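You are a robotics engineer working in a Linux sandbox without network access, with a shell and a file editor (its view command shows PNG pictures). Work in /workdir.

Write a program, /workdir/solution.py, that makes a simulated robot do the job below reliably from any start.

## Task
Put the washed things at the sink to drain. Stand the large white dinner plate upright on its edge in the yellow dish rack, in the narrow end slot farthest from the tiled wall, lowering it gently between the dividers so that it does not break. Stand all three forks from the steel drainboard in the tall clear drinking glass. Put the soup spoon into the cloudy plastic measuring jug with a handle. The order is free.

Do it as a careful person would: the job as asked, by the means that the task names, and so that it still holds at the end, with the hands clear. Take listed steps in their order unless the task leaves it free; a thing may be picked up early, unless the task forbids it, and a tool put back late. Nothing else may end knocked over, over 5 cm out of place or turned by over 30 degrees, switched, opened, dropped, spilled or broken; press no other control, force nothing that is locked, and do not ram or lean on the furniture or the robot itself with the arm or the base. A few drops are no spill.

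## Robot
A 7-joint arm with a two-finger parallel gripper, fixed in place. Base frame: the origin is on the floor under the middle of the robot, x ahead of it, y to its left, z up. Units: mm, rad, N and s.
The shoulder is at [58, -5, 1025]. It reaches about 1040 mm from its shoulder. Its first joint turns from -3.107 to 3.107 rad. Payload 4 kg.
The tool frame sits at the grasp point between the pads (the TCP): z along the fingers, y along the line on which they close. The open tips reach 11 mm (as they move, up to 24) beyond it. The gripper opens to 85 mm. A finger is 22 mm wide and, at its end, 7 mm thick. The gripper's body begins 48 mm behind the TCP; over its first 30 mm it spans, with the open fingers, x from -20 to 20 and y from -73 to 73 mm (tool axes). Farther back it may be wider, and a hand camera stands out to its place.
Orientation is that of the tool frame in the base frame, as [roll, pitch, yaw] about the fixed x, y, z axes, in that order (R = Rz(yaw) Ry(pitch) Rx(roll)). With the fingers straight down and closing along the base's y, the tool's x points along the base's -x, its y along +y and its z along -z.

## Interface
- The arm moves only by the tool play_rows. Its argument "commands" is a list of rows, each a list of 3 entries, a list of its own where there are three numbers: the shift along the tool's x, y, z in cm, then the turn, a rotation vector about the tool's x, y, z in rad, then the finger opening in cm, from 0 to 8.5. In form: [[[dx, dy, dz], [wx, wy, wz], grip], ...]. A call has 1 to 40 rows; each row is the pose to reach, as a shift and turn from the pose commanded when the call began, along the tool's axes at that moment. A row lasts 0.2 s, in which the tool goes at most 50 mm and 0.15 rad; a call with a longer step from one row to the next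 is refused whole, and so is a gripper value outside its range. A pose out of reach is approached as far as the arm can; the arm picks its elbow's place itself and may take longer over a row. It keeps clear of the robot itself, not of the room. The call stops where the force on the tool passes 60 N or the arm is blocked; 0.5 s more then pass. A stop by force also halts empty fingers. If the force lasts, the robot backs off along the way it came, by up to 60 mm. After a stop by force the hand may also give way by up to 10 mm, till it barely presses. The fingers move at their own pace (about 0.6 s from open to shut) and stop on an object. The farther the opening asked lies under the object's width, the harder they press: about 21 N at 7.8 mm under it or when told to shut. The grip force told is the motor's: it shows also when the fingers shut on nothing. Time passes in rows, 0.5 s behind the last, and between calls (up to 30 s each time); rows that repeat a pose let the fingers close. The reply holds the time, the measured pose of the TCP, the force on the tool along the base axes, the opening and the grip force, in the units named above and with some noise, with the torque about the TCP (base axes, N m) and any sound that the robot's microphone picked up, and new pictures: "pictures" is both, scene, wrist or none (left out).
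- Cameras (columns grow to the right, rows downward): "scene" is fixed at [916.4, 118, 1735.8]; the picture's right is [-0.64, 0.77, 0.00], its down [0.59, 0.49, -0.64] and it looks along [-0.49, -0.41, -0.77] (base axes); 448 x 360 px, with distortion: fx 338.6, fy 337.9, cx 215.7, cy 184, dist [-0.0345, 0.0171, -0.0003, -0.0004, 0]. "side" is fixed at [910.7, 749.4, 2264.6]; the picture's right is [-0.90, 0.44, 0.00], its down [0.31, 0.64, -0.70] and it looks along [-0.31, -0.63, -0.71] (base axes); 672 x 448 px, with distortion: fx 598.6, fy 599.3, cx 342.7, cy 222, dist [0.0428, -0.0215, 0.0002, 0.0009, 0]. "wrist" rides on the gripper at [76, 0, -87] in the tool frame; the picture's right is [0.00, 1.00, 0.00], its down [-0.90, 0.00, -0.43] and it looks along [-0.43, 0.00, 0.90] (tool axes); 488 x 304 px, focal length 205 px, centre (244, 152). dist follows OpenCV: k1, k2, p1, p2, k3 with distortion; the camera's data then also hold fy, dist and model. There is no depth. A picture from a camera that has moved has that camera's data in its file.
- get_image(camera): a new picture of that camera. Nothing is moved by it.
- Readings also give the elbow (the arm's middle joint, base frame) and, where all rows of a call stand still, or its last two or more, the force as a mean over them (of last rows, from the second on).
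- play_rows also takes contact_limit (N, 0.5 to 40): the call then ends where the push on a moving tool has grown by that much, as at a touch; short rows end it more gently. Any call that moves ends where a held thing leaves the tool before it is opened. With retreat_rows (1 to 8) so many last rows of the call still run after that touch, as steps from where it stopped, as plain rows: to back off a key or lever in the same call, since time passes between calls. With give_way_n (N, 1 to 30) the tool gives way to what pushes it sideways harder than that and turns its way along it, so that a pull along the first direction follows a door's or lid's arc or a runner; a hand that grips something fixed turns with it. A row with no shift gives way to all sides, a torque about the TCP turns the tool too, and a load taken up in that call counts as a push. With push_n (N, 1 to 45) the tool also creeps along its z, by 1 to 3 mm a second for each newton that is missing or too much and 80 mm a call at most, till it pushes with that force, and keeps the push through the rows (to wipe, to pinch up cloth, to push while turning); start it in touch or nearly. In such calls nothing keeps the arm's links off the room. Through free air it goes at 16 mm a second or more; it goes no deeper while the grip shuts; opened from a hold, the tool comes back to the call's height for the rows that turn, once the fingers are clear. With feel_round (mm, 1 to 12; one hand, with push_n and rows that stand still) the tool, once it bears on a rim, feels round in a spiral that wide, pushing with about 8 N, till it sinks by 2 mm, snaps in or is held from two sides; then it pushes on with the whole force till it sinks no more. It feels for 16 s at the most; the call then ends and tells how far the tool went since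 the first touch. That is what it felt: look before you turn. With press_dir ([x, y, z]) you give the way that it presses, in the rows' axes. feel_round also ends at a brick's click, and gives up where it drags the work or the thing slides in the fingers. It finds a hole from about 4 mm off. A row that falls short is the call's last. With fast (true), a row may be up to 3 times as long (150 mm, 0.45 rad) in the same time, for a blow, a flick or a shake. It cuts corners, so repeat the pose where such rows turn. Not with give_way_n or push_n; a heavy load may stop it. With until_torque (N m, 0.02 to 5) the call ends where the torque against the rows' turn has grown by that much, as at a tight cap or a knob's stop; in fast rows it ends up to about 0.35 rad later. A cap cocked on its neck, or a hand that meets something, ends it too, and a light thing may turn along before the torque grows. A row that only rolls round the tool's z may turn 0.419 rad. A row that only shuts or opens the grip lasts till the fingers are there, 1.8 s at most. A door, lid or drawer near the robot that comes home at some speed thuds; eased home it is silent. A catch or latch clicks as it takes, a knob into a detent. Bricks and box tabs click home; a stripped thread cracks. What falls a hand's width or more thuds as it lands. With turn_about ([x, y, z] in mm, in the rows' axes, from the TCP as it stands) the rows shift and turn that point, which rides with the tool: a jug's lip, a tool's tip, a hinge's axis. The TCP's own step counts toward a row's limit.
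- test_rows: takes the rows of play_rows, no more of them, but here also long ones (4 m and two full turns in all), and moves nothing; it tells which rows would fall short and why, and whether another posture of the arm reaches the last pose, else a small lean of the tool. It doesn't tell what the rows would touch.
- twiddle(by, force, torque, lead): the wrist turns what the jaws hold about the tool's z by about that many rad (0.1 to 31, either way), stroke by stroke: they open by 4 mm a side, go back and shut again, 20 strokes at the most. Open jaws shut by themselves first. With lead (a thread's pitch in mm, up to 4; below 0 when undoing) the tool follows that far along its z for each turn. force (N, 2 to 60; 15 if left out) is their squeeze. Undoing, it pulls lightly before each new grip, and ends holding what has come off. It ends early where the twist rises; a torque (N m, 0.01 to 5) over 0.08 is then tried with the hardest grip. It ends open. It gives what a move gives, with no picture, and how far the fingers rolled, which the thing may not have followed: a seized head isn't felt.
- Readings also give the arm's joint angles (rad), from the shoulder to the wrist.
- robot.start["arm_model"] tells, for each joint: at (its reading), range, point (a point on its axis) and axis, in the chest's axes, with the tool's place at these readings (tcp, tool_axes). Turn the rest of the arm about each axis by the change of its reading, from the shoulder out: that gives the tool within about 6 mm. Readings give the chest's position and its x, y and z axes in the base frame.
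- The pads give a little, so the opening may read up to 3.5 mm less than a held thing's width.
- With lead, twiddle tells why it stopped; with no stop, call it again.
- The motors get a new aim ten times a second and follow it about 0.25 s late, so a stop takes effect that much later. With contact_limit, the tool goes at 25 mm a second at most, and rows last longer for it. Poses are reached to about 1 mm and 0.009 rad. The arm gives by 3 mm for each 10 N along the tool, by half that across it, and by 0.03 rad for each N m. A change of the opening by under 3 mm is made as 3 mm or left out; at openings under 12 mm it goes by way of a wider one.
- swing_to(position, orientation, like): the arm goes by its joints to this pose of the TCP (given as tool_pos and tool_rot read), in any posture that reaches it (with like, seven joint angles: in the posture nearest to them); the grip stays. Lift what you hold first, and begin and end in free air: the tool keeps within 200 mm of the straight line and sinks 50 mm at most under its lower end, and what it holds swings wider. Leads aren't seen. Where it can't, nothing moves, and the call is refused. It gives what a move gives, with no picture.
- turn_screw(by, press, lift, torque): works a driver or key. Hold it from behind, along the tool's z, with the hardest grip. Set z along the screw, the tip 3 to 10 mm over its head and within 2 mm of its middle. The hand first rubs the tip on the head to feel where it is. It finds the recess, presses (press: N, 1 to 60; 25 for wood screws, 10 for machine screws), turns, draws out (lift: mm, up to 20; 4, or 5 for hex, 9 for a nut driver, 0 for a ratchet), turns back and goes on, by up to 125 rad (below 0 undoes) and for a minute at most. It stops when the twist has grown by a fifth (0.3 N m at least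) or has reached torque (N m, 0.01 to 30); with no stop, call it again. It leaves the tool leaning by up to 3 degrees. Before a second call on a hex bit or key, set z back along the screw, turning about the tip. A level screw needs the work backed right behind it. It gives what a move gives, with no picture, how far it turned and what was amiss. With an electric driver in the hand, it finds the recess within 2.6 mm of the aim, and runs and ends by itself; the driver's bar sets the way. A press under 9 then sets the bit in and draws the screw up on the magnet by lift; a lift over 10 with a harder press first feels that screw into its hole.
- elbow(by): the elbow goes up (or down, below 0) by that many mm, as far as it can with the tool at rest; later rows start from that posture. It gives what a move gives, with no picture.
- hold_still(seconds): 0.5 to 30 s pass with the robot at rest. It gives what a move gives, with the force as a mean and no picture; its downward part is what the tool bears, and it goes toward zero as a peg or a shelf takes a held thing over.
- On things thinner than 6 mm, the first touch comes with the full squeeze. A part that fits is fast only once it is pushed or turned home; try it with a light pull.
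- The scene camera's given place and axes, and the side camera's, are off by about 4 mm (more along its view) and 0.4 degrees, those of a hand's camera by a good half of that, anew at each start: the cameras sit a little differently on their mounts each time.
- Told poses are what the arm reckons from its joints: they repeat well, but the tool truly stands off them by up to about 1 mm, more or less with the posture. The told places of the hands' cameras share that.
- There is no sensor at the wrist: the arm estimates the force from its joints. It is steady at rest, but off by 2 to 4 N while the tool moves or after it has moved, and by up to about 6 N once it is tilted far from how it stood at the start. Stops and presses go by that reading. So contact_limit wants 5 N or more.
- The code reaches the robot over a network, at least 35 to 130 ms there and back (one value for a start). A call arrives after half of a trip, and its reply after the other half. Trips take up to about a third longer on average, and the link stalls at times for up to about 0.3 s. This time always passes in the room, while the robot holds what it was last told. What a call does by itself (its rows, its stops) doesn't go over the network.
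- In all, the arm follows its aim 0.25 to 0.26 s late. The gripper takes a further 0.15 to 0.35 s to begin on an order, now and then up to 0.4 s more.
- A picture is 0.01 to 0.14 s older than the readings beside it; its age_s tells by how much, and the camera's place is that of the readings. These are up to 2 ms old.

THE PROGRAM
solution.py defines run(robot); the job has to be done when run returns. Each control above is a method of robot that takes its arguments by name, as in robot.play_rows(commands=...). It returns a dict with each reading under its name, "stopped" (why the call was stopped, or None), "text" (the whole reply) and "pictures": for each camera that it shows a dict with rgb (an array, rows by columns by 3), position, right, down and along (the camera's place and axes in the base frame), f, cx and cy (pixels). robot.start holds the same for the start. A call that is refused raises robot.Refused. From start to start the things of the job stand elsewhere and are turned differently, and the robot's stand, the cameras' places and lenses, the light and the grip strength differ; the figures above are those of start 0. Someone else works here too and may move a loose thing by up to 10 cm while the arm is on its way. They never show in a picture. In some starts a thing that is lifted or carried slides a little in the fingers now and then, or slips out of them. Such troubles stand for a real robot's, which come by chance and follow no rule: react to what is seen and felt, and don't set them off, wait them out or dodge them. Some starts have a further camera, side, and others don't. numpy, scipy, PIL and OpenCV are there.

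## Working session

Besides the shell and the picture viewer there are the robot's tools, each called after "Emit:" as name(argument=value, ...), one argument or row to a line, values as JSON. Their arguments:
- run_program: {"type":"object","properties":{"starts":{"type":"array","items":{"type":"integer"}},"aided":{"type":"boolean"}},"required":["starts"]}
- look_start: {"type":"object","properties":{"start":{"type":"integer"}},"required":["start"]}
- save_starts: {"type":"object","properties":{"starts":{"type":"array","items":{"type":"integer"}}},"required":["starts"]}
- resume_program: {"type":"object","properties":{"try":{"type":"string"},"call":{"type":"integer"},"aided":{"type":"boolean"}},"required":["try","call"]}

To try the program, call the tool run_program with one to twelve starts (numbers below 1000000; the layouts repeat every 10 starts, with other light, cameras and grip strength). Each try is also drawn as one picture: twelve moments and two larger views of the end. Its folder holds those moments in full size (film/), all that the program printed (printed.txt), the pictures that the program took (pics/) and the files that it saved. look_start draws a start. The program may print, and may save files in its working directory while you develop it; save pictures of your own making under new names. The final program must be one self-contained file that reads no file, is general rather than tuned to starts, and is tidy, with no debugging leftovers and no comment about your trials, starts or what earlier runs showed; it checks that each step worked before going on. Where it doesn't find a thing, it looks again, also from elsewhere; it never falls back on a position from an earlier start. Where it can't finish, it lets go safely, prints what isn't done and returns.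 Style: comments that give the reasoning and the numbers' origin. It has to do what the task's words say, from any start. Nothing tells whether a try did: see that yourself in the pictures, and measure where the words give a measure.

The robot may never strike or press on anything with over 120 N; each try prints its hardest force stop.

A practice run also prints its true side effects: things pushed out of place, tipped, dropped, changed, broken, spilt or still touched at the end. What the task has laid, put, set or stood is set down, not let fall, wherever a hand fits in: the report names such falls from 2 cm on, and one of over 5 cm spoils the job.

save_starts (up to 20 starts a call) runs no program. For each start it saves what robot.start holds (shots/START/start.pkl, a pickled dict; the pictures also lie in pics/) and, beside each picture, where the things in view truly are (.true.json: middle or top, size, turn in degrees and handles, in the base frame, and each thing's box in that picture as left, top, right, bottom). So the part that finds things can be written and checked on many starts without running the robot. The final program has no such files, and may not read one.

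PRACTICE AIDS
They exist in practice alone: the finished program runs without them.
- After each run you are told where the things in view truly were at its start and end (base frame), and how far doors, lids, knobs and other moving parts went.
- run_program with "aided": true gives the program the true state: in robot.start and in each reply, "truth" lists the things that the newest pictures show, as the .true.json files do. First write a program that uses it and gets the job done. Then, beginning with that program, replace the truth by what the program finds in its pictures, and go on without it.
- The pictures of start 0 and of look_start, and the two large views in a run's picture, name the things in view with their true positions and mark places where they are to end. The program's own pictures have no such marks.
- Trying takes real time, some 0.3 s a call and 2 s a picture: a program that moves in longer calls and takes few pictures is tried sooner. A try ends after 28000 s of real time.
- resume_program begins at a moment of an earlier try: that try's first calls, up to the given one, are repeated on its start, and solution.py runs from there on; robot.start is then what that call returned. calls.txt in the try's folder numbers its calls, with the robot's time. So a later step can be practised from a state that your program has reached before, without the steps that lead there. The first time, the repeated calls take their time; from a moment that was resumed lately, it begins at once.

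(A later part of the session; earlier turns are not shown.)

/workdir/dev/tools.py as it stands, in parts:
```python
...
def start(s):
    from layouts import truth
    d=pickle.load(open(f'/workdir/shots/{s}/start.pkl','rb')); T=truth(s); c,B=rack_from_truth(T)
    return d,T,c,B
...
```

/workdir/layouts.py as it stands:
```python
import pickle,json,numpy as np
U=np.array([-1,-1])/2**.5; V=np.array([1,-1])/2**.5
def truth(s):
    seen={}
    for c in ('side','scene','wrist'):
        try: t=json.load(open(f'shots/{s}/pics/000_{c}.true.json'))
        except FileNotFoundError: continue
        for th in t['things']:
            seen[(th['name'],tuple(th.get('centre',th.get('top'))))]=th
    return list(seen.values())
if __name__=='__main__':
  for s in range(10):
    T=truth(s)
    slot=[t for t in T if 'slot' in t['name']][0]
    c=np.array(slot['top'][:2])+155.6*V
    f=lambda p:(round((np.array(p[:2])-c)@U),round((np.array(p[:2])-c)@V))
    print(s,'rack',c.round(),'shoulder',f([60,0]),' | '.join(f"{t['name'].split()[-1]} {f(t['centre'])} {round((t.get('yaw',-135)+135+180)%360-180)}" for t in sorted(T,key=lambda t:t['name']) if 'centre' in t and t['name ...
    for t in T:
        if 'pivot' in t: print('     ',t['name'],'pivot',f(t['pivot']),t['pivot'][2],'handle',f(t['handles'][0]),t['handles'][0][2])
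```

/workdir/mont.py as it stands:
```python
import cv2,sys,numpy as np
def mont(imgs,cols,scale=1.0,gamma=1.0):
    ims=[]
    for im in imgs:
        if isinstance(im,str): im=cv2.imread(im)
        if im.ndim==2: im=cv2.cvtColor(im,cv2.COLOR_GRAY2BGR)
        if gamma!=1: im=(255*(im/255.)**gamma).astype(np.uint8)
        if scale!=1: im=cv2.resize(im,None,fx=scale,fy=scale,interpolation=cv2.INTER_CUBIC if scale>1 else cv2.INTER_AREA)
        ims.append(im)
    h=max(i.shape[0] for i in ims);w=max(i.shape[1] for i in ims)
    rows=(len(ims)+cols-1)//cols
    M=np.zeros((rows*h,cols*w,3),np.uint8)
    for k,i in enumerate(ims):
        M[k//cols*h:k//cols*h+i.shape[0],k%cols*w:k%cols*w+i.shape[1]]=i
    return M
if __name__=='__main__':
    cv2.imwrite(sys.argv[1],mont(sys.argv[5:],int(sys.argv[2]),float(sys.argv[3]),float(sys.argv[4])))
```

```bash
cd /workdir; cat src/30_arm.py src/40_view.py dev/aid.py dev/tools.py dev/e5.py; cat runs/007_start5/printed.txt | cut -c1-260 | tail -80
```

```text
# --------------------------------------------------------------------------
# Moving the robot
# --------------------------------------------------------------------------

class Arm:
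    """The robot's controls and readings in the rack's frame."""

    def __init__(self, robot, rack):
        self.robot = robot
        self.reply = robot.start
        self.opening = min(85, robot.start["finger_gap"])
        self.load = np.zeros((0, 4))        # spheres that cover what is held, in the tool's frame
        self.to_base = rack
        self.planner = Planner(Chain(robot.start, inverse(rack)))
        self.aim = self.tool

    def reframe(self, rack):
        """Go over to a better known frame of the rack."""
        self.aim = inverse(rack) @ self.to_base @ self.aim
        self.to_base = rack
        self.planner.chain = Chain(self.robot.start, inverse(rack))

    @property
    def tool(self):
        turn = Rot.from_euler("xyz", self.reply["tool_rot"]).as_matrix()
        return inverse(self.to_base) @ pose(self.reply["tool_pos"], turn)

    @property
    def joints(self):
        return np.array(self.reply["joint angles"])

    @property
    def gap(self):
        return self.reply["finger_gap"]

    @property
    def force(self):
        return self.reply.get("mean force", self.reply["contact_force"]) @ self.to_base[:3, :3]

    @property
    def balls(self):
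        return np.vstack([hand_balls(self.gap), self.load])

    def play(self, poses, **options):
        """One row for each pose. Returns whether the tool has come to the last one."""
        for k in range(0, len(poses), 40):
            steps = inverse(self.aim) @ poses[k:k + 40]
            rows = [[(step[:3, 3] / 10).tolist(), Rot.from_matrix(step[:3, :3]).as_rotvec().tolist(),
                     float(self.opening) / 10] for step in steps]
            self.reply = self.robot.play_rows(commands=rows, **options)
            self.aim = poses[k + len(rows) - 1]
            off, askew = apart(self.aim, self.tool)
            if self.reply["stopped"] or "out of reach" in self.reply["text"] or off > 12 or askew > 0.1:
                self.aim = self.tool
                return False
        return True

    def line(self, *goals, step=20, rest=1, **options):
        """Go straight through the goals by so many mm a row (and 0.005 rad for each mm)."""
        poses = [self.aim[None]]
        for goal in goals:
            far, angle = apart(poses[-1][-1], goal)
            poses.append(between(poses[-1][-1], goal, max(1, math.ceil(max(far, angle / 0.005) / step))))
        return self.play(np.concatenate(poses[1:] + [goals[-1][None]] * rest), **options)

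    def grip(self, opening):
        self.opening = opening
        self.play(self.aim[None])

    def swing(self, q, allowed=None):
        """Go to a posture by the joints, round the obstacles. Returns whether that worked."""
        chain = self.planner.chain
        route = self.planner.route(self.joints, q, self.balls, allowed)
        for goal in route or ():
            # Short swings keep the arm's own way close to the one that was checked.
            count = 1 + int(np.abs(goal - self.joints).max() / 0.9)
            for posture in np.linspace(self.joints, goal, count + 1)[1:]:
                tool = chain.pose(posture)
                base = self.to_base @ tool
                try:
                    self.reply = self.robot.swing_to(
                        position=base[:3, 3].tolist(), like=posture.tolist(),
                        orientation=Rot.from_matrix(base[:3, :3]).as_euler("xyz").tolist())
                except self.robot.Refused:
                    return False
                if self.reply["stopped"] or apart(tool, self.tool)[0] > 12:
                    self.aim = self.tool
                    return False
                self.aim = tool
        return route is not None

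    def reach(self, tools, costs=0.0, allowed=None):
        """Swing to the handiest of these tool poses. Returns its number, or None."""
        tools = np.asarray(tools)
        costs = np.broadcast_to(costs, len(tools))
        free = np.nonzero(self.planner.hand_room(tools, self.balls) > 20)[0]
        way, q, cost = self.planner.postures(tools[free, None], self.balls)
        cost = cost + costs[free[way]] + 0.5 * np.linalg.norm(q[:, 0] - self.joints, axis=1)
        for k in np.argsort(cost)[:4]:
            if self.swing(q[k, 0], allowed):
                return free[way[k]]
        return None

    def look(self, camera="wrist"):
        picture = self.robot.get_image(camera=camera)["pictures"][camera]
        return View(picture, self.to_base, self.gap if camera == "wrist" else None)


# --------------------------------------------------------------------------
# Pictures
# --------------------------------------------------------------------------

CAMERA = pose((76, 0, -87), axes((-0.43, 0, 0.9), Y))       # the hand camera in the tool's frame


class View:
    """A picture with its camera in the rack's frame."""

    def __init__(self, picture, to_base, gap=None):
        self.picture, self.gap = picture, gap
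        self.rgb = picture["rgb"].astype(np.float32)
        self.focal = np.array([picture["f"], picture.get("fy", picture["f"])])
        # Pixel k spans k to k + 1 in the told model, so its middle is half a pixel on.
        self.centre = np.array([picture["cx"], picture["cy"]]) - 0.5
        self.camera = inverse(to_base) @ pose(picture["position"], axes(picture["along"], picture["right"]))
        self.eye = self.camera[:3, 3]
import pickle
def rack_truth(T):
    slot=[t for t in T if 'slot' in t['name']][0]
    R=turns(Z,math.radians(slot['yaw'])); c=np.array(slot['top'],float)+155.6*R[:,1]; c[2]=850
    return pose(c,R)
SHOTS=[]
def logged(robot):
    class L:
        start=robot.start; Refused=robot.Refused; last=robot.start; calls=0
        def __getattr__(s,k):
            f=getattr(robot,k)
            def g(**kw):
                L.calls+=1
                r=f(**kw)
                if k=='get_image':
                    p=dict(r['pictures'][kw['camera']]); p.update(truth=r.get('truth'),cam=kw['camera'],gap=L.last['finger_gap'],call=L.calls,tool_pos=L.last['tool_pos'],tool_rot=L.last['tool_rot'],tag=TAG[0]); SHOTS.append(p)
                elif 'tool_pos' in r: L.last=r
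                return r
            return g
    return L()
TAG=['']
def save(): pickle.dump(SHOTS,open('shots.pkl','wb'))
def truths(T,rack,name):
    out=[]
    for t in T or ():
        if name in t['name'] and 'centre' in t:
            c=place(inverse(rack),[t['centre']])[0]; yaw=math.radians(t.get('yaw',0))-math.atan2(rack[1,0],rack[0,0])
            out.append((c,yaw,t))
    return out
def tell(arm,name,cam='scene',near=None):
    v=arm.look(cam)
    for c,yaw,t in truths(SHOTS[-1]['truth'],arm.to_base,name):
        own=place(inverse(arm.tool),[c])[0]
        if near is None or np.linalg.norm(own)<near:
            print('   TRUE',t['name'],c.round(),'yaw',round((math.degrees(yaw)+180)%360-180),'tilt',t['tilt'],np.array(t['foot_top_z'])-850,'in tool',own.round(1))
def state(arm,tag=''):
    print(tag,'at',arm.tool[:3,3].round(1),'aim',arm.aim[:3,3].round(1),'F',arm.force.round(1),'gap',arm.gap,arm.reply['grip_force'],'q',arm.joints.round(2),arm.reply['stopped'],'t',arm.reply['time'])
def true_obstacles(arm,T):
    P=arm.planner.obstacles
    for c,yaw,t in truths(T,arm.to_base,'glass'): P['glass']=[drum(pose(c*(1,1,0)),30,0,150)]; g=c*(1,1,0)
    for c,yaw,t in truths(T,arm.to_base,'jug'):
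        j=c*(1,1,0)-27.5*level(yaw); P['jug']=[drum(pose(j),43,0,130),drum(pose(j+78*level(yaw)),20,0,120)]
    for c,yaw,t in truths(T,arm.to_base,'plate'): P['plate']=[drum(pose(c),125,-19,19)]
    return g,j
import pickle,cv2,numpy as np,sys,json
sys.path.insert(0,'/workdir'); sys.path.insert(0,'/workdir/dev')
from mont import mont
from base import *
def proj(pic,P):
    P=np.asarray(P,float); d=P-pic['position']
    z=d@pic['along']; x=d@pic['right']/z; y=d@pic['down']/z
    if 'dist' in pic:
        k1,k2,p1,p2,k3=pic['dist']; r2=x*x+y*y; g=1+r2*(k1+r2*(k2+r2*k3))
        x,y=x*g+2*p1*x*y+p2*(r2+2*x*x),y*g+p1*(r2+2*y*y)+2*p2*x*y
    return np.stack([pic['f']*x+pic['cx'],pic.get('fy',pic['f'])*y+pic['cy']],-1),z
def ray(pic,uv):
    uv=np.asarray(uv,float); x=(uv[...,0]-pic['cx'])/pic['f']; y=(uv[...,1]-pic['cy'])/pic.get('fy',pic['f'])
    if 'dist' in pic:
        n=cv2.undistortPoints(np.stack([x,y],-1).reshape(-1,1,2),np.eye(3),np.array(pic['dist'])).reshape(uv.shape); x,y=n[...,0],n[...,1]
    return x[...,None]*pic['right']+y[...,None]*pic['down']+pic['along']
def ortho(pic,c,B,ur,vr,z,s=1.,grid=50,gamma=0.8):
    u,v=np.meshgrid(np.arange(ur[0],ur[1],1/s),np.arange(vr[1],vr[0],-1/s))
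    P=c+np.stack([u,v,np.full_like(u,z)],-1)@B.T
    uv,d=proj(pic,P); uv[d<=0]=-9
    im=cv2.remap(pic['rgb'][...,::-1].copy(),uv[...,0].astype('f4')-.5,uv[...,1].astype('f4')-.5,cv2.INTER_CUBIC)
    im=(255*(im/255.)**gamma).astype('u1')
    if grid:
        for g in range(int(np.ceil(ur[0]/grid))*grid,ur[1],grid):
            x=int((g-ur[0])*s); im[::4,x]=(0,0,255); cv2.putText(im,str(g),(x+2,12),0,.4,(0,255,255))
        for g in range(int(np.ceil(vr[0]/grid))*grid+grid,vr[1],grid):
            y=int((vr[1]-g)*s); im[y,::4]=(0,0,255); cv2.putText(im,str(g),(2,y-2),0,.4,(0,255,255))
    return im
def tri(pairs):
    A=np.zeros((3,3));b=np.zeros(3)
    for pic,uv in pairs:
        d=unit(ray(pic,uv)); M=np.eye(3)-np.outer(d,d); A+=M; b+=M@pic['position']
    return np.linalg.solve(A,b)
def bgr(pic,s=1,g=0.8):
    im=(255*(pic['rgb'][...,::-1]/255.)**g).astype('u1')
    return cv2.resize(im,None,fx=s,fy=s,interpolation=cv2.INTER_CUBIC) if s!=1 else im.copy()
def start(s):
    from layouts import truth
    d=pickle.load(open(f'/workdir/shots/{s}/start.pkl','rb')); T=truth(s); c,B=rack_from_truth(T)
    return d,T,c,B
def gridded(pic,s,g=0.7,step=50):
    im=bgr(pic,s,g)
    for x in range(0,pic['rgb'].shape[1],step): im[::5,int(x*s)]=(0,0,255); cv2.putText(im,str(x),(int(x*s)+2,12),0,.45,(0,255,255))
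    for y in range(0,pic['rgb'].shape[0],step): im[int(y*s),::5]=(0,0,255); cv2.putText(im,str(y),(2,int(y*s)-2),0,.45,(0,255,255))
    return im
def torack(p,c,B):
    p=dict(p); p['position']=B.T@(p['position']-c)
    for k in ('right','down','along'): p[k]=B.T@p[k]
    return p
def rp(s,cam):
    d,T,c,B=start(s); return torack(d['pictures'][cam],c,B)
def wire(im,pic,lines,s,col=(0,0,255)):
    for L in lines:
        L=np.array(L,float)
        P=np.concatenate([np.linspace(a,b,30) for a,b in zip(L[:-1],L[1:])])
        uv,z=proj(pic,P)
        for k in range(len(P)-1):
            if z[k]>30 and z[k+1]>30 and abs(uv[k:k+2]).max()<900:
                cv2.line(im,tuple((uv[k]*s*16).astype(int).tolist()),tuple((uv[k+1]*s*16).astype(int).tolist()),col,1,cv2.LINE_AA,4)
    return im
def sq(u0,u1,v0,v1,z): return [(u0,v0,z),(u1,v0,z),(u1,v1,z),(u0,v1,z),(u0,v0,z)]
def grip_pose(x,lean,side,gap=15):
    z=X*math.sin(lean)-Z*math.cos(lean)
    edge=np.array([x+8*math.sin(lean),0,11*abs(math.sin(lean))+0.5])
    return pose(edge-finger_tip(gap)*z,axes(z,side*X))
def run(robot):
    robot=logged(robot); T=robot.start['truth']; arm=Arm(robot,rack_truth(T)); g,j=true_obstacles(arm,T)
    try:
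        arm.grip(0)
        down=axes(-Z,-Y)
        for x,y in ():
            print(arm.reach([pose((x,y,90),down)])); arm.line(pose((x,y,45),down)); state(arm)
            arm.line(pose((x,y,15),down),step=1,contact_limit=5); state(arm,'touch'); 
            arm.line(pose((x,y,90),down))
        print(arm.reply['text'])
        for lean,side in ((0,1),(20,1),(40,1),(0,-1),(20,-1),(40,-1)):
            print('====',lean,side); TAG[0]=f'{lean} {side}'
            arm.look('scene')
            c,yaw,t=min(truths(SHOTS[-1]['truth'],arm.to_base,'fork'),key=lambda a:np.linalg.norm(a[0]-(477,2,0)))
            item=pose(c*(1,1,0),turns(Z,yaw)); G=grip_pose(-60,math.radians(lean),side); tool=item@G
            arm.grip(30)
            ways=np.array([[shifted(tool,80*Z),shifted(tool,10*Z)]])
            w,q,cost=arm.planner.postures(ways,arm.balls)
            if not len(w): print('no posture'); continue
            k=np.argmin(cost+.5*np.linalg.norm(q[:,0]-arm.joints,axis=1))
            if not arm.swing(q[k,0]): print('no swing'); continue
            arm.look(); arm.line(shifted(tool,6*Z)); arm.look()
            arm.line(shifted(tool,-6*Z),step=1,contact_limit=5); state(arm,'touch')
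            at=shifted(arm.tool,1*Z); arm.line(at); state(arm); arm.grip(0); state(arm,'shut')
            arm.line(shifted(at,80*Z),step=10); state(arm,'lifted'); arm.look(); tell(arm,'fork',near=120)
            seat=inverse(G); b=cutlery_balls(FORK); arm.load=np.column_stack([place(seat,b[:,:3]),b[:,3]]); back=arm.joints
            f=level(np.radians(np.arange(0,360,15))); tau=math.radians(7)
            d=-Z*math.cos(tau)-f*math.sin(tau); n=-f*math.cos(tau)+Z*math.sin(tau)
            items=pose(g+185*Z-8*f-98*d,axes(n,d))
            k=arm.reach(items@G); print('az',None if k is None else 15*k); state(arm); arm.look(); tell(arm,'fork',near=120)
            arm.line(shifted(arm.aim,-70*f[k])); arm.look(); arm.line(shifted(arm.aim,70*f[k]))
            arm.swing(back); arm.line(shifted(at,8*Z)); arm.line(at,step=2); arm.grip(30); arm.load=arm.load[:0]; arm.line(shifted(at,80*Z)); tell(arm,'fork',near=150)
    finally: save()
contact_force: [-0.1, 0.0, 0.0]
mean force: [-0.01, -0.01, -0.01]
ft_torque: [-0.01, -0.02, 0.01]
finger_gap: 0.0
grip_force: 21.0
joint angles: [-0.538, 0.059, 0.438, 1.339, -0.024, 1.751, -2.171]
elbow: [81.2, -19.1, 1445.0]
joints allow a turn about the tool's z of: [0.873, -5.236]
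chest position: [-0.0, 0.1, 1024.8]
chest axes: [[1.0, 0.0, 0.0], [0.0, 1.0, 0.0], [0.0, 0.0, 1.0]]
==== 0 1
touch at [417.5   1.7  23.8] aim [417.5   1.7  23.8] F [-1.   0.7  0.9] gap 30.0 0.1 q [-1.1   0.8  -0.    1.21  0.    1.13 -1.25] stopped in row 11: the force on the tool changed by as much as was asked; the commanded pose now lies on the row's line, as far a
 at [417.5   1.9  24.9] aim [417.5   1.7  24.8] F [0.2 0.5 0.2] gap 30.0 0.0 q [-1.1   0.8  -0.    1.21  0.    1.13 -1.25] None t 13.4
shut at [417.5   1.9  25. ] aim [417.5   1.7  24.8] F [0.2 0.5 0.3] gap 15.9 25.7 q [-1.1   0.8  -0.    1.21  0.    1.13 -1.25] None t 14.8
lifted at [417.3   2.2 105. ] aim [417.5   1.7 104.8] F [ 0.6  0.5 -1.9] gap 15.9 25.9 q [-1.1   0.73  0.01  1.08 -0.01  1.33 -1.25] None t 17.3
   TRUE fork [477.   2.  87.] yaw 0 tilt 0 [79. 94.] in tool [60.1 -0.  17.9]
az 135
 at [334.7 -95.7 345.3] aim [334.8 -95.9 345.1] F [ 3.7  6.9 -2.4] gap 15.9 26.0 q [-1.68  0.35  0.04  1.86 -1.4   1.61 -0.92] None t 25.0
   TRUE fork [328. -88. 284.] yaw -45 tilt 83 [185. 383.] in tool [59.6 -1.1 17.7]
   TRUE fork [477.   1.   7.] yaw 0 tilt 0 [ 0. 15.] in tool [60.2  1.1 98.3]
   TRUE fork [477. -63.   7.] yaw 0 tilt 0 [ 0. 15.] in tool [60.3 64.7 98.2]
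==== 20 1
touch at [412.    0.6  26.4] aim [412.    0.6  26.4] F [-0.8  2.3  0.8] gap 29.7 0.1 q [-0.87  0.76  0.08  1.35  0.34  1.01 -1.61] stopped in row 10: the force on the tool changed by as much as was asked; the commanded pose now lies on the row's line, as far a
 at [412.    0.6  27.3] aim [412.    0.6  27.4] F [-0.5  3.2 -0.9] gap 29.7 0.0 q [-0.87  0.76  0.08  1.34  0.34  1.02 -1.61] None t 50.9
shut at [412.    0.6  27.6] aim [412.    0.6  27.4] F [-0.6  2.9 -0.8] gap 9.6 25.9 q [-0.87  0.76  0.08  1.34  0.34  1.02 -1.61] None t 52.2
lifted at [411.7   0.7 107. ] aim [412.    0.6 107.4] F [ 0.4  2.3 -1.8] gap 9.6 25.1 q [-0.87  0.68  0.09  1.23  0.31  1.2  -1.53] None t 54.6
   TRUE fork [405.   1.  87.] yaw 0 tilt 0 [79. 94.] in tool [-13.   -0.   16.5]
az 150
 at [338.9 -93.4 350.8] aim [338.2 -93.9 351. ] F [1.  3.5 0. ] gap 9.6 25.7 q [-1.57  0.4   0.04  1.4  -1.05  1.73 -1.23] None t 62.3
   TRUE fork [321. -83. 356.] yaw -29 tilt 83 [257. 454.] in tool [-13.9   0.3  15.9]
   TRUE fork [405.   1.   7.] yaw 0 tilt 0 [ 0. 15.] in tool [-41.1  -0.2  92.6]
   TRUE fork [477. -63.   7.] yaw 0 tilt 0 [ 0. 15.] in tool [ 26.9  63.2 117.4]
==== 40 1
touch at [410.  -61.6  25.5] aim [410.  -61.6  25.5] F [ 0.5  2.9 -1.9] gap 30.3 0.0 q [-0.68  0.73  0.06  1.68  0.88  0.99 -2.24] stopped in row 22: the force on the tool changed by as much as was asked; the commanded pose now lies on the row's line, as far a
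 at [409.8 -61.7  26.6] aim [410.  -61.6  26.5] F [ 0.5  2.9 -3.4] gap 30.3 0.1 q [-0.68  0.73  0.06  1.68  0.88  0.99 -2.24] None t 99.0
shut at [409.8 -61.7  26.7] aim [410.  -61.6  26.5] F [ 0.3  2.9 -3.1] gap 15.3 25.4 q [-0.68  0.73  0.06  1.68  0.88  0.99 -2.24] None t 100.3
lifted at [409.7 -61.6 106.5] aim [410.  -61.6 106.5] F [-0.1  3.5 -2.6] gap 15.3 25.7 q [-0.68  0.6   0.05  1.6   0.81  1.13 -2.07] None t 102.8
   TRUE fork [405.   1.   7.] yaw 0 tilt 0 [ 0. 15.] in tool [-71.5 -60.7  70.7]
   TRUE fork [477. -62.  87.] yaw -1 tilt 0 [80. 95.] in tool [36.   0.7 59.6]
az 90
 at [325.3 -99.7 355.9] aim [325.  -99.7 355.6] F [ 0.2  4.2 -0.8] gap 15.3 25.4 q [-1.11 -0.13  0.02  1.73 -0.31  0.84 -2.66] None t 108.5
   TRUE fork [324. -86. 287.] yaw -100 tilt 86 [188. 386.] in tool [37.3  1.5 59.5]
   TRUE fork [405.   1.   7.] yaw 0 tilt 0 [ 0. 15.] in tool [-71.7 -60.5  71.3]
   TRUE fork [477. -62.   7.] yaw -1 tilt 0 [ 0. 15.] in tool [-18.1   2.3 118.8]
==== 0 -1
touch at [416.5 -61.   23.8] aim [416.5 -61.   23.8] F [-1.2  0.2 -0.2] gap 30.0 0.1 q [-1.15  0.68 -0.02  1.47  0.02  1.    1.89] stopped in row 11: the force on the tool changed by as much as was asked; the commanded pose now lies on the row's line, as far a
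 at [416.6 -60.7  24.9] aim [416.5 -61.   24.8] F [-0.3  0.7 -0.8] gap 30.3 0.2 q [-1.15  0.67 -0.02  1.47  0.02  1.    1.89] None t 147.0
shut at [416.6 -60.7  24.9] aim [416.5 -61.   24.8] F [-0.1  1.1 -0.4] gap 15.9 26.1 q [-1.15  0.67 -0.02  1.47  0.02  1.    1.89] None t 148.2
lifted at [416.2 -61.3 104.9] aim [416.5 -61.  104.8] F [-0.4  2.1 -2.5] gap 15.9 26.1 q [-1.15  0.59 -0.03  1.35  0.02  1.21  1.9 ] None t 150.7
   TRUE fork [405.   1.   7.] yaw 0 tilt 0 [ 0. 15.] in tool [12.1 61.9 97.8]
   TRUE fork [477. -62.  87.] yaw -1 tilt 0 [79. 94.] in tool [-60.4  -0.2  18. ]
az 135
 at [335.2 -95.4 345.4] aim [335.1 -95.6 345.1] F [ 5.2  5.7 -2. ] gap 15.9 25.9 q [-1.71  0.35 -0.    1.85 -1.39  1.6   2.22] None t 158.0
   TRUE fork [327. -88. 283.] yaw -49 tilt 83 [184. 382.] in tool [-60.6  -0.6  18.1]
   TRUE fork [405.   1.   7.] yaw 0 tilt 0 [ 0. 15.] in tool [13.5 62.  97.9]
   TRUE fork [477. -63.   7.] yaw -2 tilt 0 [ 0. 15.] in tool [-60.    0.   98.1]
==== 20 -1
touch at [411.5 -60.8  26.3] aim [411.5 -60.8  26.3] F [ 1.6  0.9 -1.3] gap 30.0 0.1 q [-0.91  0.65  0.03  1.58  0.42  0.92  1.42] stopped in row 10: the force on the tool changed by as much as was asked; the commanded pose now lies on the row's line, as far a
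 at [411.4 -60.7  27.4] aim [411.5 -60.8  27.3] F [ 0.9  0.8 -1.9] gap 30.0 0.1 q [-0.91  0.65  0.03  1.58  0.42  0.92  1.42] None t 184.6
shut at [411.4 -60.7  27.5] aim [411.5 -60.8  27.3] F [ 0.9  0.8 -1.8] gap 15.9 25.6 q [-0.91  0.65  0.03  1.58  0.42  0.92  1.42] None t 185.9
lifted at [411.5 -61.1 107.1] aim [411.5 -60.8 107.3] F [-1.2  1.2 -2.9] gap 15.9 25.9 q [-0.92  0.55  0.01  1.46  0.38  1.12  1.51] None t 188.3
   TRUE fork [405.   1.   7.] yaw 0 tilt 0 [ 0. 15.] in tool [42.4 61.5 91.1]
   TRUE fork [477. -63.  87.] yaw -2 tilt 0 [79. 94.] in tool [-54.9   0.7  41.4]
az 150
 at [338.9 -93.3 350.6] aim [338.4 -93.6 350.9] F [ 3.   2.6 -1.8] gap 15.9 25.6 q [-1.59  0.4   0.01  1.4  -1.04  1.72  1.91] None t 195.6
   TRUE fork [329. -87. 283.] yaw -28 tilt 83 [184. 382.] in tool [-54.7   0.4  41.5]
   TRUE fork [405.   1.   7.] yaw 0 tilt 0 [ 0. 15.] in tool [42.9 61.3 91.2]
   TRUE fork [477. -63.   7.] yaw -2 tilt 0 [ 0. 15.] in tool [-27.2   0.6 116.8]
==== 40 -1
touch at [406.4 -60.1  25.4] aim [406.4 -60.1  25.4] F [ 0.3  3.4 -0.8] gap 30.0 0.0 q [-0.7   0.74  0.04  1.63  0.81  1.02  0.96] stopped in row 11: the force on the tool changed by as much as was asked; the commanded pose now lies on the row's line, as far a
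 at [406.7 -60.4  26.7] aim [406.4 -60.1  26.4] F [ 1.6  3.6 -2.1] gap 30.0 0.0 q [-0.7   0.73  0.04  1.63  0.81  1.02  0.97] None t 223.0
shut at [406.7 -60.4  26.7] aim [406.4 -60.1  26.4] F [ 1.6  3.5 -2.1] gap 15.6 26.0 q [-0.7   0.73  0.04  1.63  0.81  1.02  0.96] None t 224.2
lifted at [406.8 -60.8 106.1] aim [406.4 -60.1 106.4] F [ 0.   2.4 -2.9] gap 15.6 25.8 q [-0.72  0.61  0.02  1.55  0.75  1.17  1.11] None t 226.7
   TRUE fork [405.   1.   7.] yaw 0 tilt 0 [ 0. 15.] in tool [66.6 61.2 73.6]
   TRUE fork [478. -64.  87.] yaw -2 tilt 0 [79. 94.] in tool [-42.4  -0.4  60.4]
az 90
 at [ 325.8 -100.   355.9] aim [325.3 -99.7 355.5] F [ 2.   1.7 -1.5] gap 15.6 25.6 q [-1.16 -0.13 -0.02  1.74 -0.33  0.84  0.49] None t 232.7
   TRUE fork [325. -89. 283.] yaw -94 tilt 83 [184. 382.] in tool [-42.1  -0.5  60.5]
   TRUE fork [405.   1.   7.] yaw 0 tilt 0 [ 0. 15.] in tool [66.8 60.6 73.8]
   TRUE fork [477. -63.   7.] yaw -2 tilt 0 [ 0. 15.] in tool [  9.9  -0.4 121.7]
```

```bash
cd /workdir; ls runs/007_start5; cut -c1-220 runs/007_start5/calls.txt | head -150; python3 layouts.py
```

```text
calls.txt
film
film.png
pics
printed.txt
shots.pkl
solution.py
1 1.4 s play_rows
2 1.6 s get_image
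3 3.0 s play_rows
4 4.5 s swing_to
5 7.5 s swing_to
6 7.6 s get_image
7 9.3 s play_rows
8 9.5 s get_image
9 12.4 s play_rows
10 13.4 s play_rows
11 14.8 s play_rows
12 17.3 s play_rows
13 17.5 s get_image
14 17.7 s get_image
15 20.5 s swing_to
16 23.0 s swing_to
17 25.0 s swing_to
18 25.1 s get_image
19 25.4 s get_image
20 27.1 s play_rows
21 27.2 s get_image
22 28.8 s play_rows
23 30.7 s swing_to
24 33.3 s swing_to
25 36.0 s swing_to
26 37.7 s play_rows
27 39.3 s play_rows
28 40.5 s play_rows
29 42.2 s play_rows
30 42.3 s get_image
31 42.5 s get_image
32 43.4 s play_rows
33 45.2 s swing_to
34 45.4 s get_image
35 47.0 s play_rows
36 47.2 s get_image
37 49.9 s play_rows
38 50.9 s play_rows
39 52.2 s play_rows
40 54.6 s play_rows
41 54.8 s get_image
42 54.9 s get_image
43 57.8 s swing_to
44 61.0 s swing_to
45 62.3 s swing_to
46 62.4 s get_image
47 62.6 s get_image
48 64.2 s play_rows
49 64.4 s get_image
50 66.0 s play_rows
51 67.7 s swing_to
52 70.2 s swing_to
53 72.6 s swing_to
54 74.3 s play_rows
55 75.9 s play_rows
56 77.2 s play_rows
57 78.8 s play_rows
58 79.0 s get_image
59 79.2 s get_image
60 80.0 s play_rows
61 82.3 s swing_to
62 82.4 s get_image
63 84.0 s play_rows
64 84.2 s get_image
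65 92.8 s play_rows
66 98.0 s play_rows
67 99.0 s play_rows
68 100.3 s play_rows
69 102.8 s play_rows
70 102.9 s get_image
71 103.1 s get_image
72 106.8 s swing_to
73 108.5 s swing_to
74 108.6 s get_image
75 108.8 s get_image
76 110.5 s play_rows
77 110.6 s get_image
78 112.3 s play_rows
79 114.7 s swing_to
80 117.9 s swing_to
81 119.5 s play_rows
82 121.2 s play_rows
83 122.5 s play_rows
84 124.1 s play_rows
85 124.2 s get_image
86 124.4 s get_image
87 125.2 s play_rows
88 128.6 s swing_to
89 131.9 s swing_to
90 135.1 s swing_to
91 138.1 s swing_to
92 141.0 s swing_to
93 141.2 s get_image
94 142.8 s play_rows
95 143.0 s get_image
96 145.9 s play_rows
97 147.0 s play_rows
98 148.2 s play_rows
99 150.7 s play_rows
100 150.8 s get_image
101 151.0 s get_image
102 153.8 s swing_to
103 156.7 s swing_to
104 158.0 s swing_to
105 158.1 s get_image
106 158.3 s get_image
107 159.9 s play_rows
108 160.1 s get_image
109 161.8 s play_rows
110 163.7 s swing_to
111 165.8 s swing_to
112 168.0 s swing_to
113 169.6 s swing_to
114 171.2 s play_rows
115 172.9 s play_rows
116 174.1 s play_rows
117 175.8 s play_rows
118 175.9 s get_image
119 176.1 s get_image
120 176.9 s play_rows
121 178.9 s swing_to
122 179.0 s get_image
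123 180.7 s play_rows
124 180.8 s get_image
125 183.4 s play_rows
126 184.6 s play_rows
127 185.9 s play_rows
128 188.3 s play_rows
129 188.5 s get_image
130 188.7 s get_image
131 191.7 s swing_to
132 195.6 s swing_to
133 195.7 s get_image
134 195.9 s get_image
135 197.6 s play_rows
136 197.8 s get_image
137 199.4 s play_rows
138 201.4 s swing_to
139 203.7 s swing_to
140 206.6 s swing_to
141 208.2 s play_rows
142 209.9 s play_rows
143 211.1 s play_rows
144 212.8 s play_rows
145 212.9 s get_image
146 213.1 s get_image
147 213.9 s play_rows
148 215.4 s swing_to
149 217.0 s swing_to
150 217.2 s get_image
0 rack [ 690. -226.] shoulder (286, -605) plate (108, -28) 0 | fork (552, 32) -85 | fork (608, -65) -87 | fork (470, -130) -177 | jug (402, 155) 70 | spoon (474, -192) 0 | glass (356, -23) -120
1 rack [ 620. -226.] shoulder (236, -556) plate (109, -28) 0 | fork (511, 117) -83 | fork (371, 18) -39 | fork (609, -54) 101 | jug (329, 237) -156 | spoon (431, -158) 15 | lever (-125, 169) 0 | glass (288, -123) 4
      spray gun lever pivot (-139, 180) 1209.0 handle (-120, 165) 1284.0
2 rack [ 655. -190.] shoulder (286, -555) plate (110, -28) 0 | fork (420, 161) 56 | fork (467, -100) 176 | fork (612, -96) 87 | casing (955, -110) 0 | jug (284, 260) -91 | spoon (475, -192) 0 | glass (294, -163) -103
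3 rack [ 584. -190.] shoulder (236, -505) plate (109, -27) 0 | fork (593, 71) 58 | fork (477, -62) 0 | fork (386, -129) 1 | jug (334, 3) -180 | spoon (480, -216) 8 | glass (308, -218) 98
4 rack [ 690. -155.] shoulder (336, -555) plate (108, -28) 0 | fork (584, 68) 30 | fork (421, 23) -103 | fork (569, -158) 12 | jug (317, 212) -10 | spoon (353, -223) 176 | glass (316, -69) -38
5 rack [ 620. -226.] shoulder (236, -556) plate (109, -28) 0 | fork (477, 2) 0 | fork (477, -63) 0 | fork (634, -139) -71 | jug (557, 112) -153 | spoon (474, -193) 0 | glass (325, -86) -25
6 rack [ 690. -155.] shoulder (336, -555) plate (108, -28) 0 | hood (954, -87) 0 | fork (554, 12) -1 | fork (477, -62) 0 | fork (477, -127) 0 | casing (954, -110) 0 | jug (416, 133) -168 | spoon (474, -193) 0 | glass (308, -200) 129
      dishwasher hood pivot (948, 291) 1375.0 handle (899, -392) 968.0
7 rack [ 655. -191.] shoulder (286, -556) plate (109, -28) 0 | fork (536, 83) 69 | fork (338, 16) -149 | fork (477, -129) 0 | jug (345, 174) -18 | spoon (474, -193) 0 | glass (322, -108) 143
8 rack [ 655. -191.] shoulder (286, -556) plate (109, -28) 0 | fork (584, 146) -142 | fork (342, -22) 178 | fork (431, -81) -171 | jug (384, 193) -69 | spoon (474, -193) 0 | glass (317, -202) -58
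9 rack [ 655. -191.] shoulder (286, -556) plate (109, -28) 0 | hood (954, -87) 0 | fork (618, 182) 100 | fork (375, 131) 144 | fork (511, -129) 9 | casing (954, -111) 0 | jug (484, -14) 179 | spoon (474, -193) 0 | glass (310, -94) 101
      dishwasher hood pivot (948, 290) 1375.0 handle (898, -393) 968.0
```

```bash
cd /workdir; python3 - <<'E'
import pickle,numpy as np,sys
sys.path.insert(0,'dev')
from tools import *
d,T,c,B=start(5)
S=pickle.load(open('runs/007_start5/shots.pkl','rb'))
for p in S:
    out=[]
    for t in p['truth'] or []:
        if 'glass' in t['name'] and 'centre' in t: out.append(('glass',(B.T@(np.array(t['centre'])-c)).round()))
        if 'fork' in t['name'] and 'centre' in t: out.append((B.T@(np.array(t['centre'])-c)).round().tolist())
    print(p['call'],p['tag'],p['cam'],out)
E
```

```text
2 0 1 scene [[477.0, 2.0, 857.0], ('glass', array([325., -86., 925.])), [477.0, -63.0, 857.0], [634.0, -139.0, 857.0]]
6 0 1 wrist [[477.0, 2.0, 857.0], ('glass', array([325., -86., 925.])), [477.0, -63.0, 857.0], [634.0, -139.0, 857.0]]
8 0 1 wrist [[477.0, 2.0, 857.0], ('glass', array([325., -86., 925.])), [477.0, -63.0, 857.0], [634.0, -139.0, 857.0]]
13 0 1 wrist [[477.0, 2.0, 937.0], ('glass', array([325., -86., 925.])), [477.0, -63.0, 857.0], [634.0, -139.0, 857.0]]
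14 0 1 scene [[477.0, 2.0, 937.0], ('glass', array([325., -86., 925.])), [477.0, -63.0, 857.0], [634.0, -139.0, 857.0]]
18 0 1 wrist [[327.0, -88.0, 1134.0], ('glass', array([325., -86., 925.])), [477.0, -63.0, 857.0], [634.0, -139.0, 857.0]]
19 0 1 scene [[328.0, -88.0, 1134.0], ('glass', array([325., -86., 925.])), [477.0, -63.0, 857.0], [634.0, -139.0, 857.0]]
21 0 1 wrist [[377.0, -138.0, 1133.0], ('glass', array([325., -86., 925.])), [477.0, -63.0, 857.0], [634.0, -139.0, 857.0]]
30 0 1 scene [[477.0, 1.0, 857.0], ('glass', array([325., -86., 925.])), [477.0, -63.0, 857.0], [634.0, -139.0, 857.0]]
31 20 1 scene [[477.0, 1.0, 857.0], ('glass', array([325., -86., 925.])), [477.0, -63.0, 857.0], [634.0, -139.0, 857.0]]
34 20 1 wrist [[477.0, 1.0, 857.0], ('glass', array([325., -86., 925.])), [477.0, -63.0, 857.0], [634.0, -139.0, 857.0]]
36 20 1 wrist [[404.0, 7.0, 857.0], ('glass', array([325., -86., 925.])), [477.0, -63.0, 857.0], [634.0, -139.0, 857.0]]
41 20 1 wrist [[405.0, 1.0, 937.0], ('glass', array([325., -86., 925.])), [477.0, -63.0, 857.0], [634.0, -139.0, 857.0]]
42 20 1 scene [[405.0, 1.0, 937.0], ('glass', array([325., -86., 925.])), [477.0, -63.0, 857.0], [634.0, -139.0, 857.0]]
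46 20 1 wrist [[321.0, -83.0, 1206.0], ('glass', array([325., -86., 925.])), [477.0, -63.0, 857.0], [634.0, -139.0, 857.0]]
47 20 1 scene [[321.0, -83.0, 1206.0], ('glass', array([325., -86., 925.])), [477.0, -63.0, 857.0], [634.0, -139.0, 857.0]]
49 20 1 wrist [[380.0, -119.0, 1206.0], ('glass', array([325., -86., 925.])), [477.0, -63.0, 857.0], [634.0, -139.0, 857.0]]
58 20 1 scene [[405.0, 1.0, 857.0], ('glass', array([325., -86., 925.])), [477.0, -63.0, 857.0], [634.0, -139.0, 857.0]]
59 40 1 scene [[405.0, 1.0, 857.0], ('glass', array([325., -86., 925.])), [477.0, -63.0, 857.0], [634.0, -139.0, 857.0]]
62 40 1 wrist [[405.0, 1.0, 857.0], ('glass', array([ 320., -108.,  925.])), [477.0, -63.0, 857.0], [634.0, -139.0, 857.0]]
64 40 1 wrist [[405.0, 1.0, 857.0], ('glass', array([ 312., -111.,  925.])), [477.0, -63.0, 857.0], [634.0, -139.0, 857.0]]
70 40 1 wrist [[405.0, 1.0, 857.0], ('glass', array([ 307., -129.,  925.])), [477.0, -62.0, 938.0], [634.0, -139.0, 857.0]]
71 40 1 scene [[405.0, 1.0, 857.0], ('glass', array([ 307., -129.,  925.])), [477.0, -62.0, 937.0], [634.0, -139.0, 857.0]]
74 40 1 wrist [[405.0, 1.0, 857.0], ('glass', array([ 307., -129.,  925.])), [324.0, -86.0, 1137.0], [634.0, -139.0, 857.0]]
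75 40 1 scene [[405.0, 1.0, 857.0], ('glass', array([ 307., -129.,  925.])), [324.0, -86.0, 1137.0], [634.0, -139.0, 857.0]]
77 40 1 wrist [[405.0, 1.0, 857.0], ('glass', array([ 307., -129.,  925.])), [324.0, -156.0, 1136.0], [634.0, -139.0, 857.0]]
85 40 1 scene [[405.0, 1.0, 857.0], ('glass', array([ 307., -129.,  925.])), [477.0, -62.0, 857.0], [634.0, -139.0, 857.0]]
86 0 -1 scene [[405.0, 1.0, 857.0], ('glass', array([ 307., -129.,  925.])), [477.0, -62.0, 857.0], [634.0, -139.0, 857.0]]
93 0 -1 wrist [[405.0, 1.0, 857.0], ('glass', array([ 307., -129.,  925.])), [477.0, -62.0, 857.0], [634.0, -139.0, 857.0]]
95 0 -1 wrist [[405.0, 1.0, 857.0], ('glass', array([ 307., -129.,  925.])), [477.0, -62.0, 857.0], [634.0, -139.0, 857.0]]
100 0 -1 wrist [[405.0, 1.0, 857.0], ('glass', array([ 307., -129.,  925.])), [477.0, -62.0, 937.0], [634.0, -139.0, 857.0]]
101 0 -1 scene [[405.0, 1.0, 857.0], ('glass', array([ 307., -129.,  925.])), [477.0, -62.0, 937.0], [634.0, -139.0, 857.0]]
105 0 -1 wrist [[405.0, 1.0, 857.0], ('glass', array([ 307., -129.,  925.])), [327.0, -88.0, 1133.0], [634.0, -139.0, 857.0]]
106 0 -1 scene [[405.0, 1.0, 857.0], ('glass', array([ 307., -129.,  925.])), [327.0, -88.0, 1133.0], [634.0, -139.0, 857.0]]
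108 0 -1 wrist [[405.0, 1.0, 857.0], ('glass', array([ 307., -129.,  925.])), [378.0, -139.0, 1133.0], [634.0, -139.0, 857.0]]
118 0 -1 scene [[405.0, 1.0, 857.0], ('glass', array([ 307., -129.,  925.])), [477.0, -63.0, 857.0], [634.0, -139.0, 857.0]]
119 20 -1 scene [[405.0, 1.0, 857.0], ('glass', array([ 307., -129.,  925.])), [477.0, -63.0, 857.0], [634.0, -139.0, 857.0]]
122 20 -1 wrist [[405.0, 1.0, 857.0], ('glass', array([ 307., -129.,  925.])), [477.0, -63.0, 857.0], [634.0, -139.0, 857.0]]
124 20 -1 wrist [[405.0, 1.0, 857.0], ('glass', array([ 307., -130.,  925.])), [477.0, -63.0, 857.0], [634.0, -139.0, 857.0]]
129 20 -1 wrist [[405.0, 1.0, 857.0], ('glass', array([ 307., -130.,  925.])), [477.0, -63.0, 937.0], [634.0, -139.0, 857.0]]
130 20 -1 scene [[405.0, 1.0, 857.0], ('glass', array([ 307., -130.,  925.])), [477.0, -63.0, 937.0], [634.0, -139.0, 857.0]]
133 20 -1 wrist [[405.0, 1.0, 857.0], ('glass', array([ 307., -130.,  925.])), [329.0, -87.0, 1133.0], [634.0, -139.0, 857.0]]
134 20 -1 scene [[405.0, 1.0, 857.0], ('glass', array([ 307., -130.,  925.])), [329.0, -87.0, 1133.0], [634.0, -139.0, 857.0]]
136 20 -1 wrist [[405.0, 1.0, 857.0], ('glass', array([ 307., -130.,  925.])), [388.0, -122.0, 1133.0], [634.0, -139.0, 857.0]]
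145 20 -1 scene [[405.0, 1.0, 857.0], ('glass', array([ 306., -131.,  925.])), [477.0, -63.0, 857.0], [634.0, -139.0, 857.0]]
146 40 -1 scene [[405.0, 1.0, 857.0], ('glass', array([ 306., -131.,  925.])), [477.0, -63.0, 857.0], [634.0, -139.0, 857.0]]
150 40 -1 wrist [[405.0, 1.0, 857.0], ('glass', array([ 306., -131.,  925.])), [477.0, -63.0, 857.0], [634.0, -139.0, 857.0]]
152 40 -1 wrist [[405.0, 1.0, 857.0], ('glass', array([ 306., -131.,  925.])), [477.0, -63.0, 857.0], [634.0, -139.0, 857.0]]
157 40 -1 wrist [[405.0, 1.0, 857.0], ('glass', array([ 306., -131.,  925.])), [478.0, -64.0, 937.0], [634.0, -139.0, 857.0]]
158 40 -1 scene [[405.0, 1.0, 857.0], ('glass', array([ 306., -131.,  925.])), [478.0, -64.0, 937.0], [634.0, -139.0, 857.0]]
161 40 -1 wrist [[405.0, 1.0, 857.0], ('glass', array([ 306., -131.,  925.])), [325.0, -89.0, 1133.0], [634.0, -139.0, 857.0]]
162 40 -1 scene [[405.0, 1.0, 857.0], ('glass', array([ 306., -131.,  925.])), [325.0, -89.0, 1133.0], [634.0, -139.0, 857.0]]
164 40 -1 wrist [[405.0, 1.0, 857.0], ('glass', array([ 306., -131.,  925.])), [325.0, -158.0, 1132.0], [634.0, -139.0, 857.0]]
172 40 -1 scene [[405.0, 1.0, 857.0], ('glass', array([ 306., -131.,  925.])), [477.0, -63.0, 857.0], [634.0, -139.0, 857.0]]
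```

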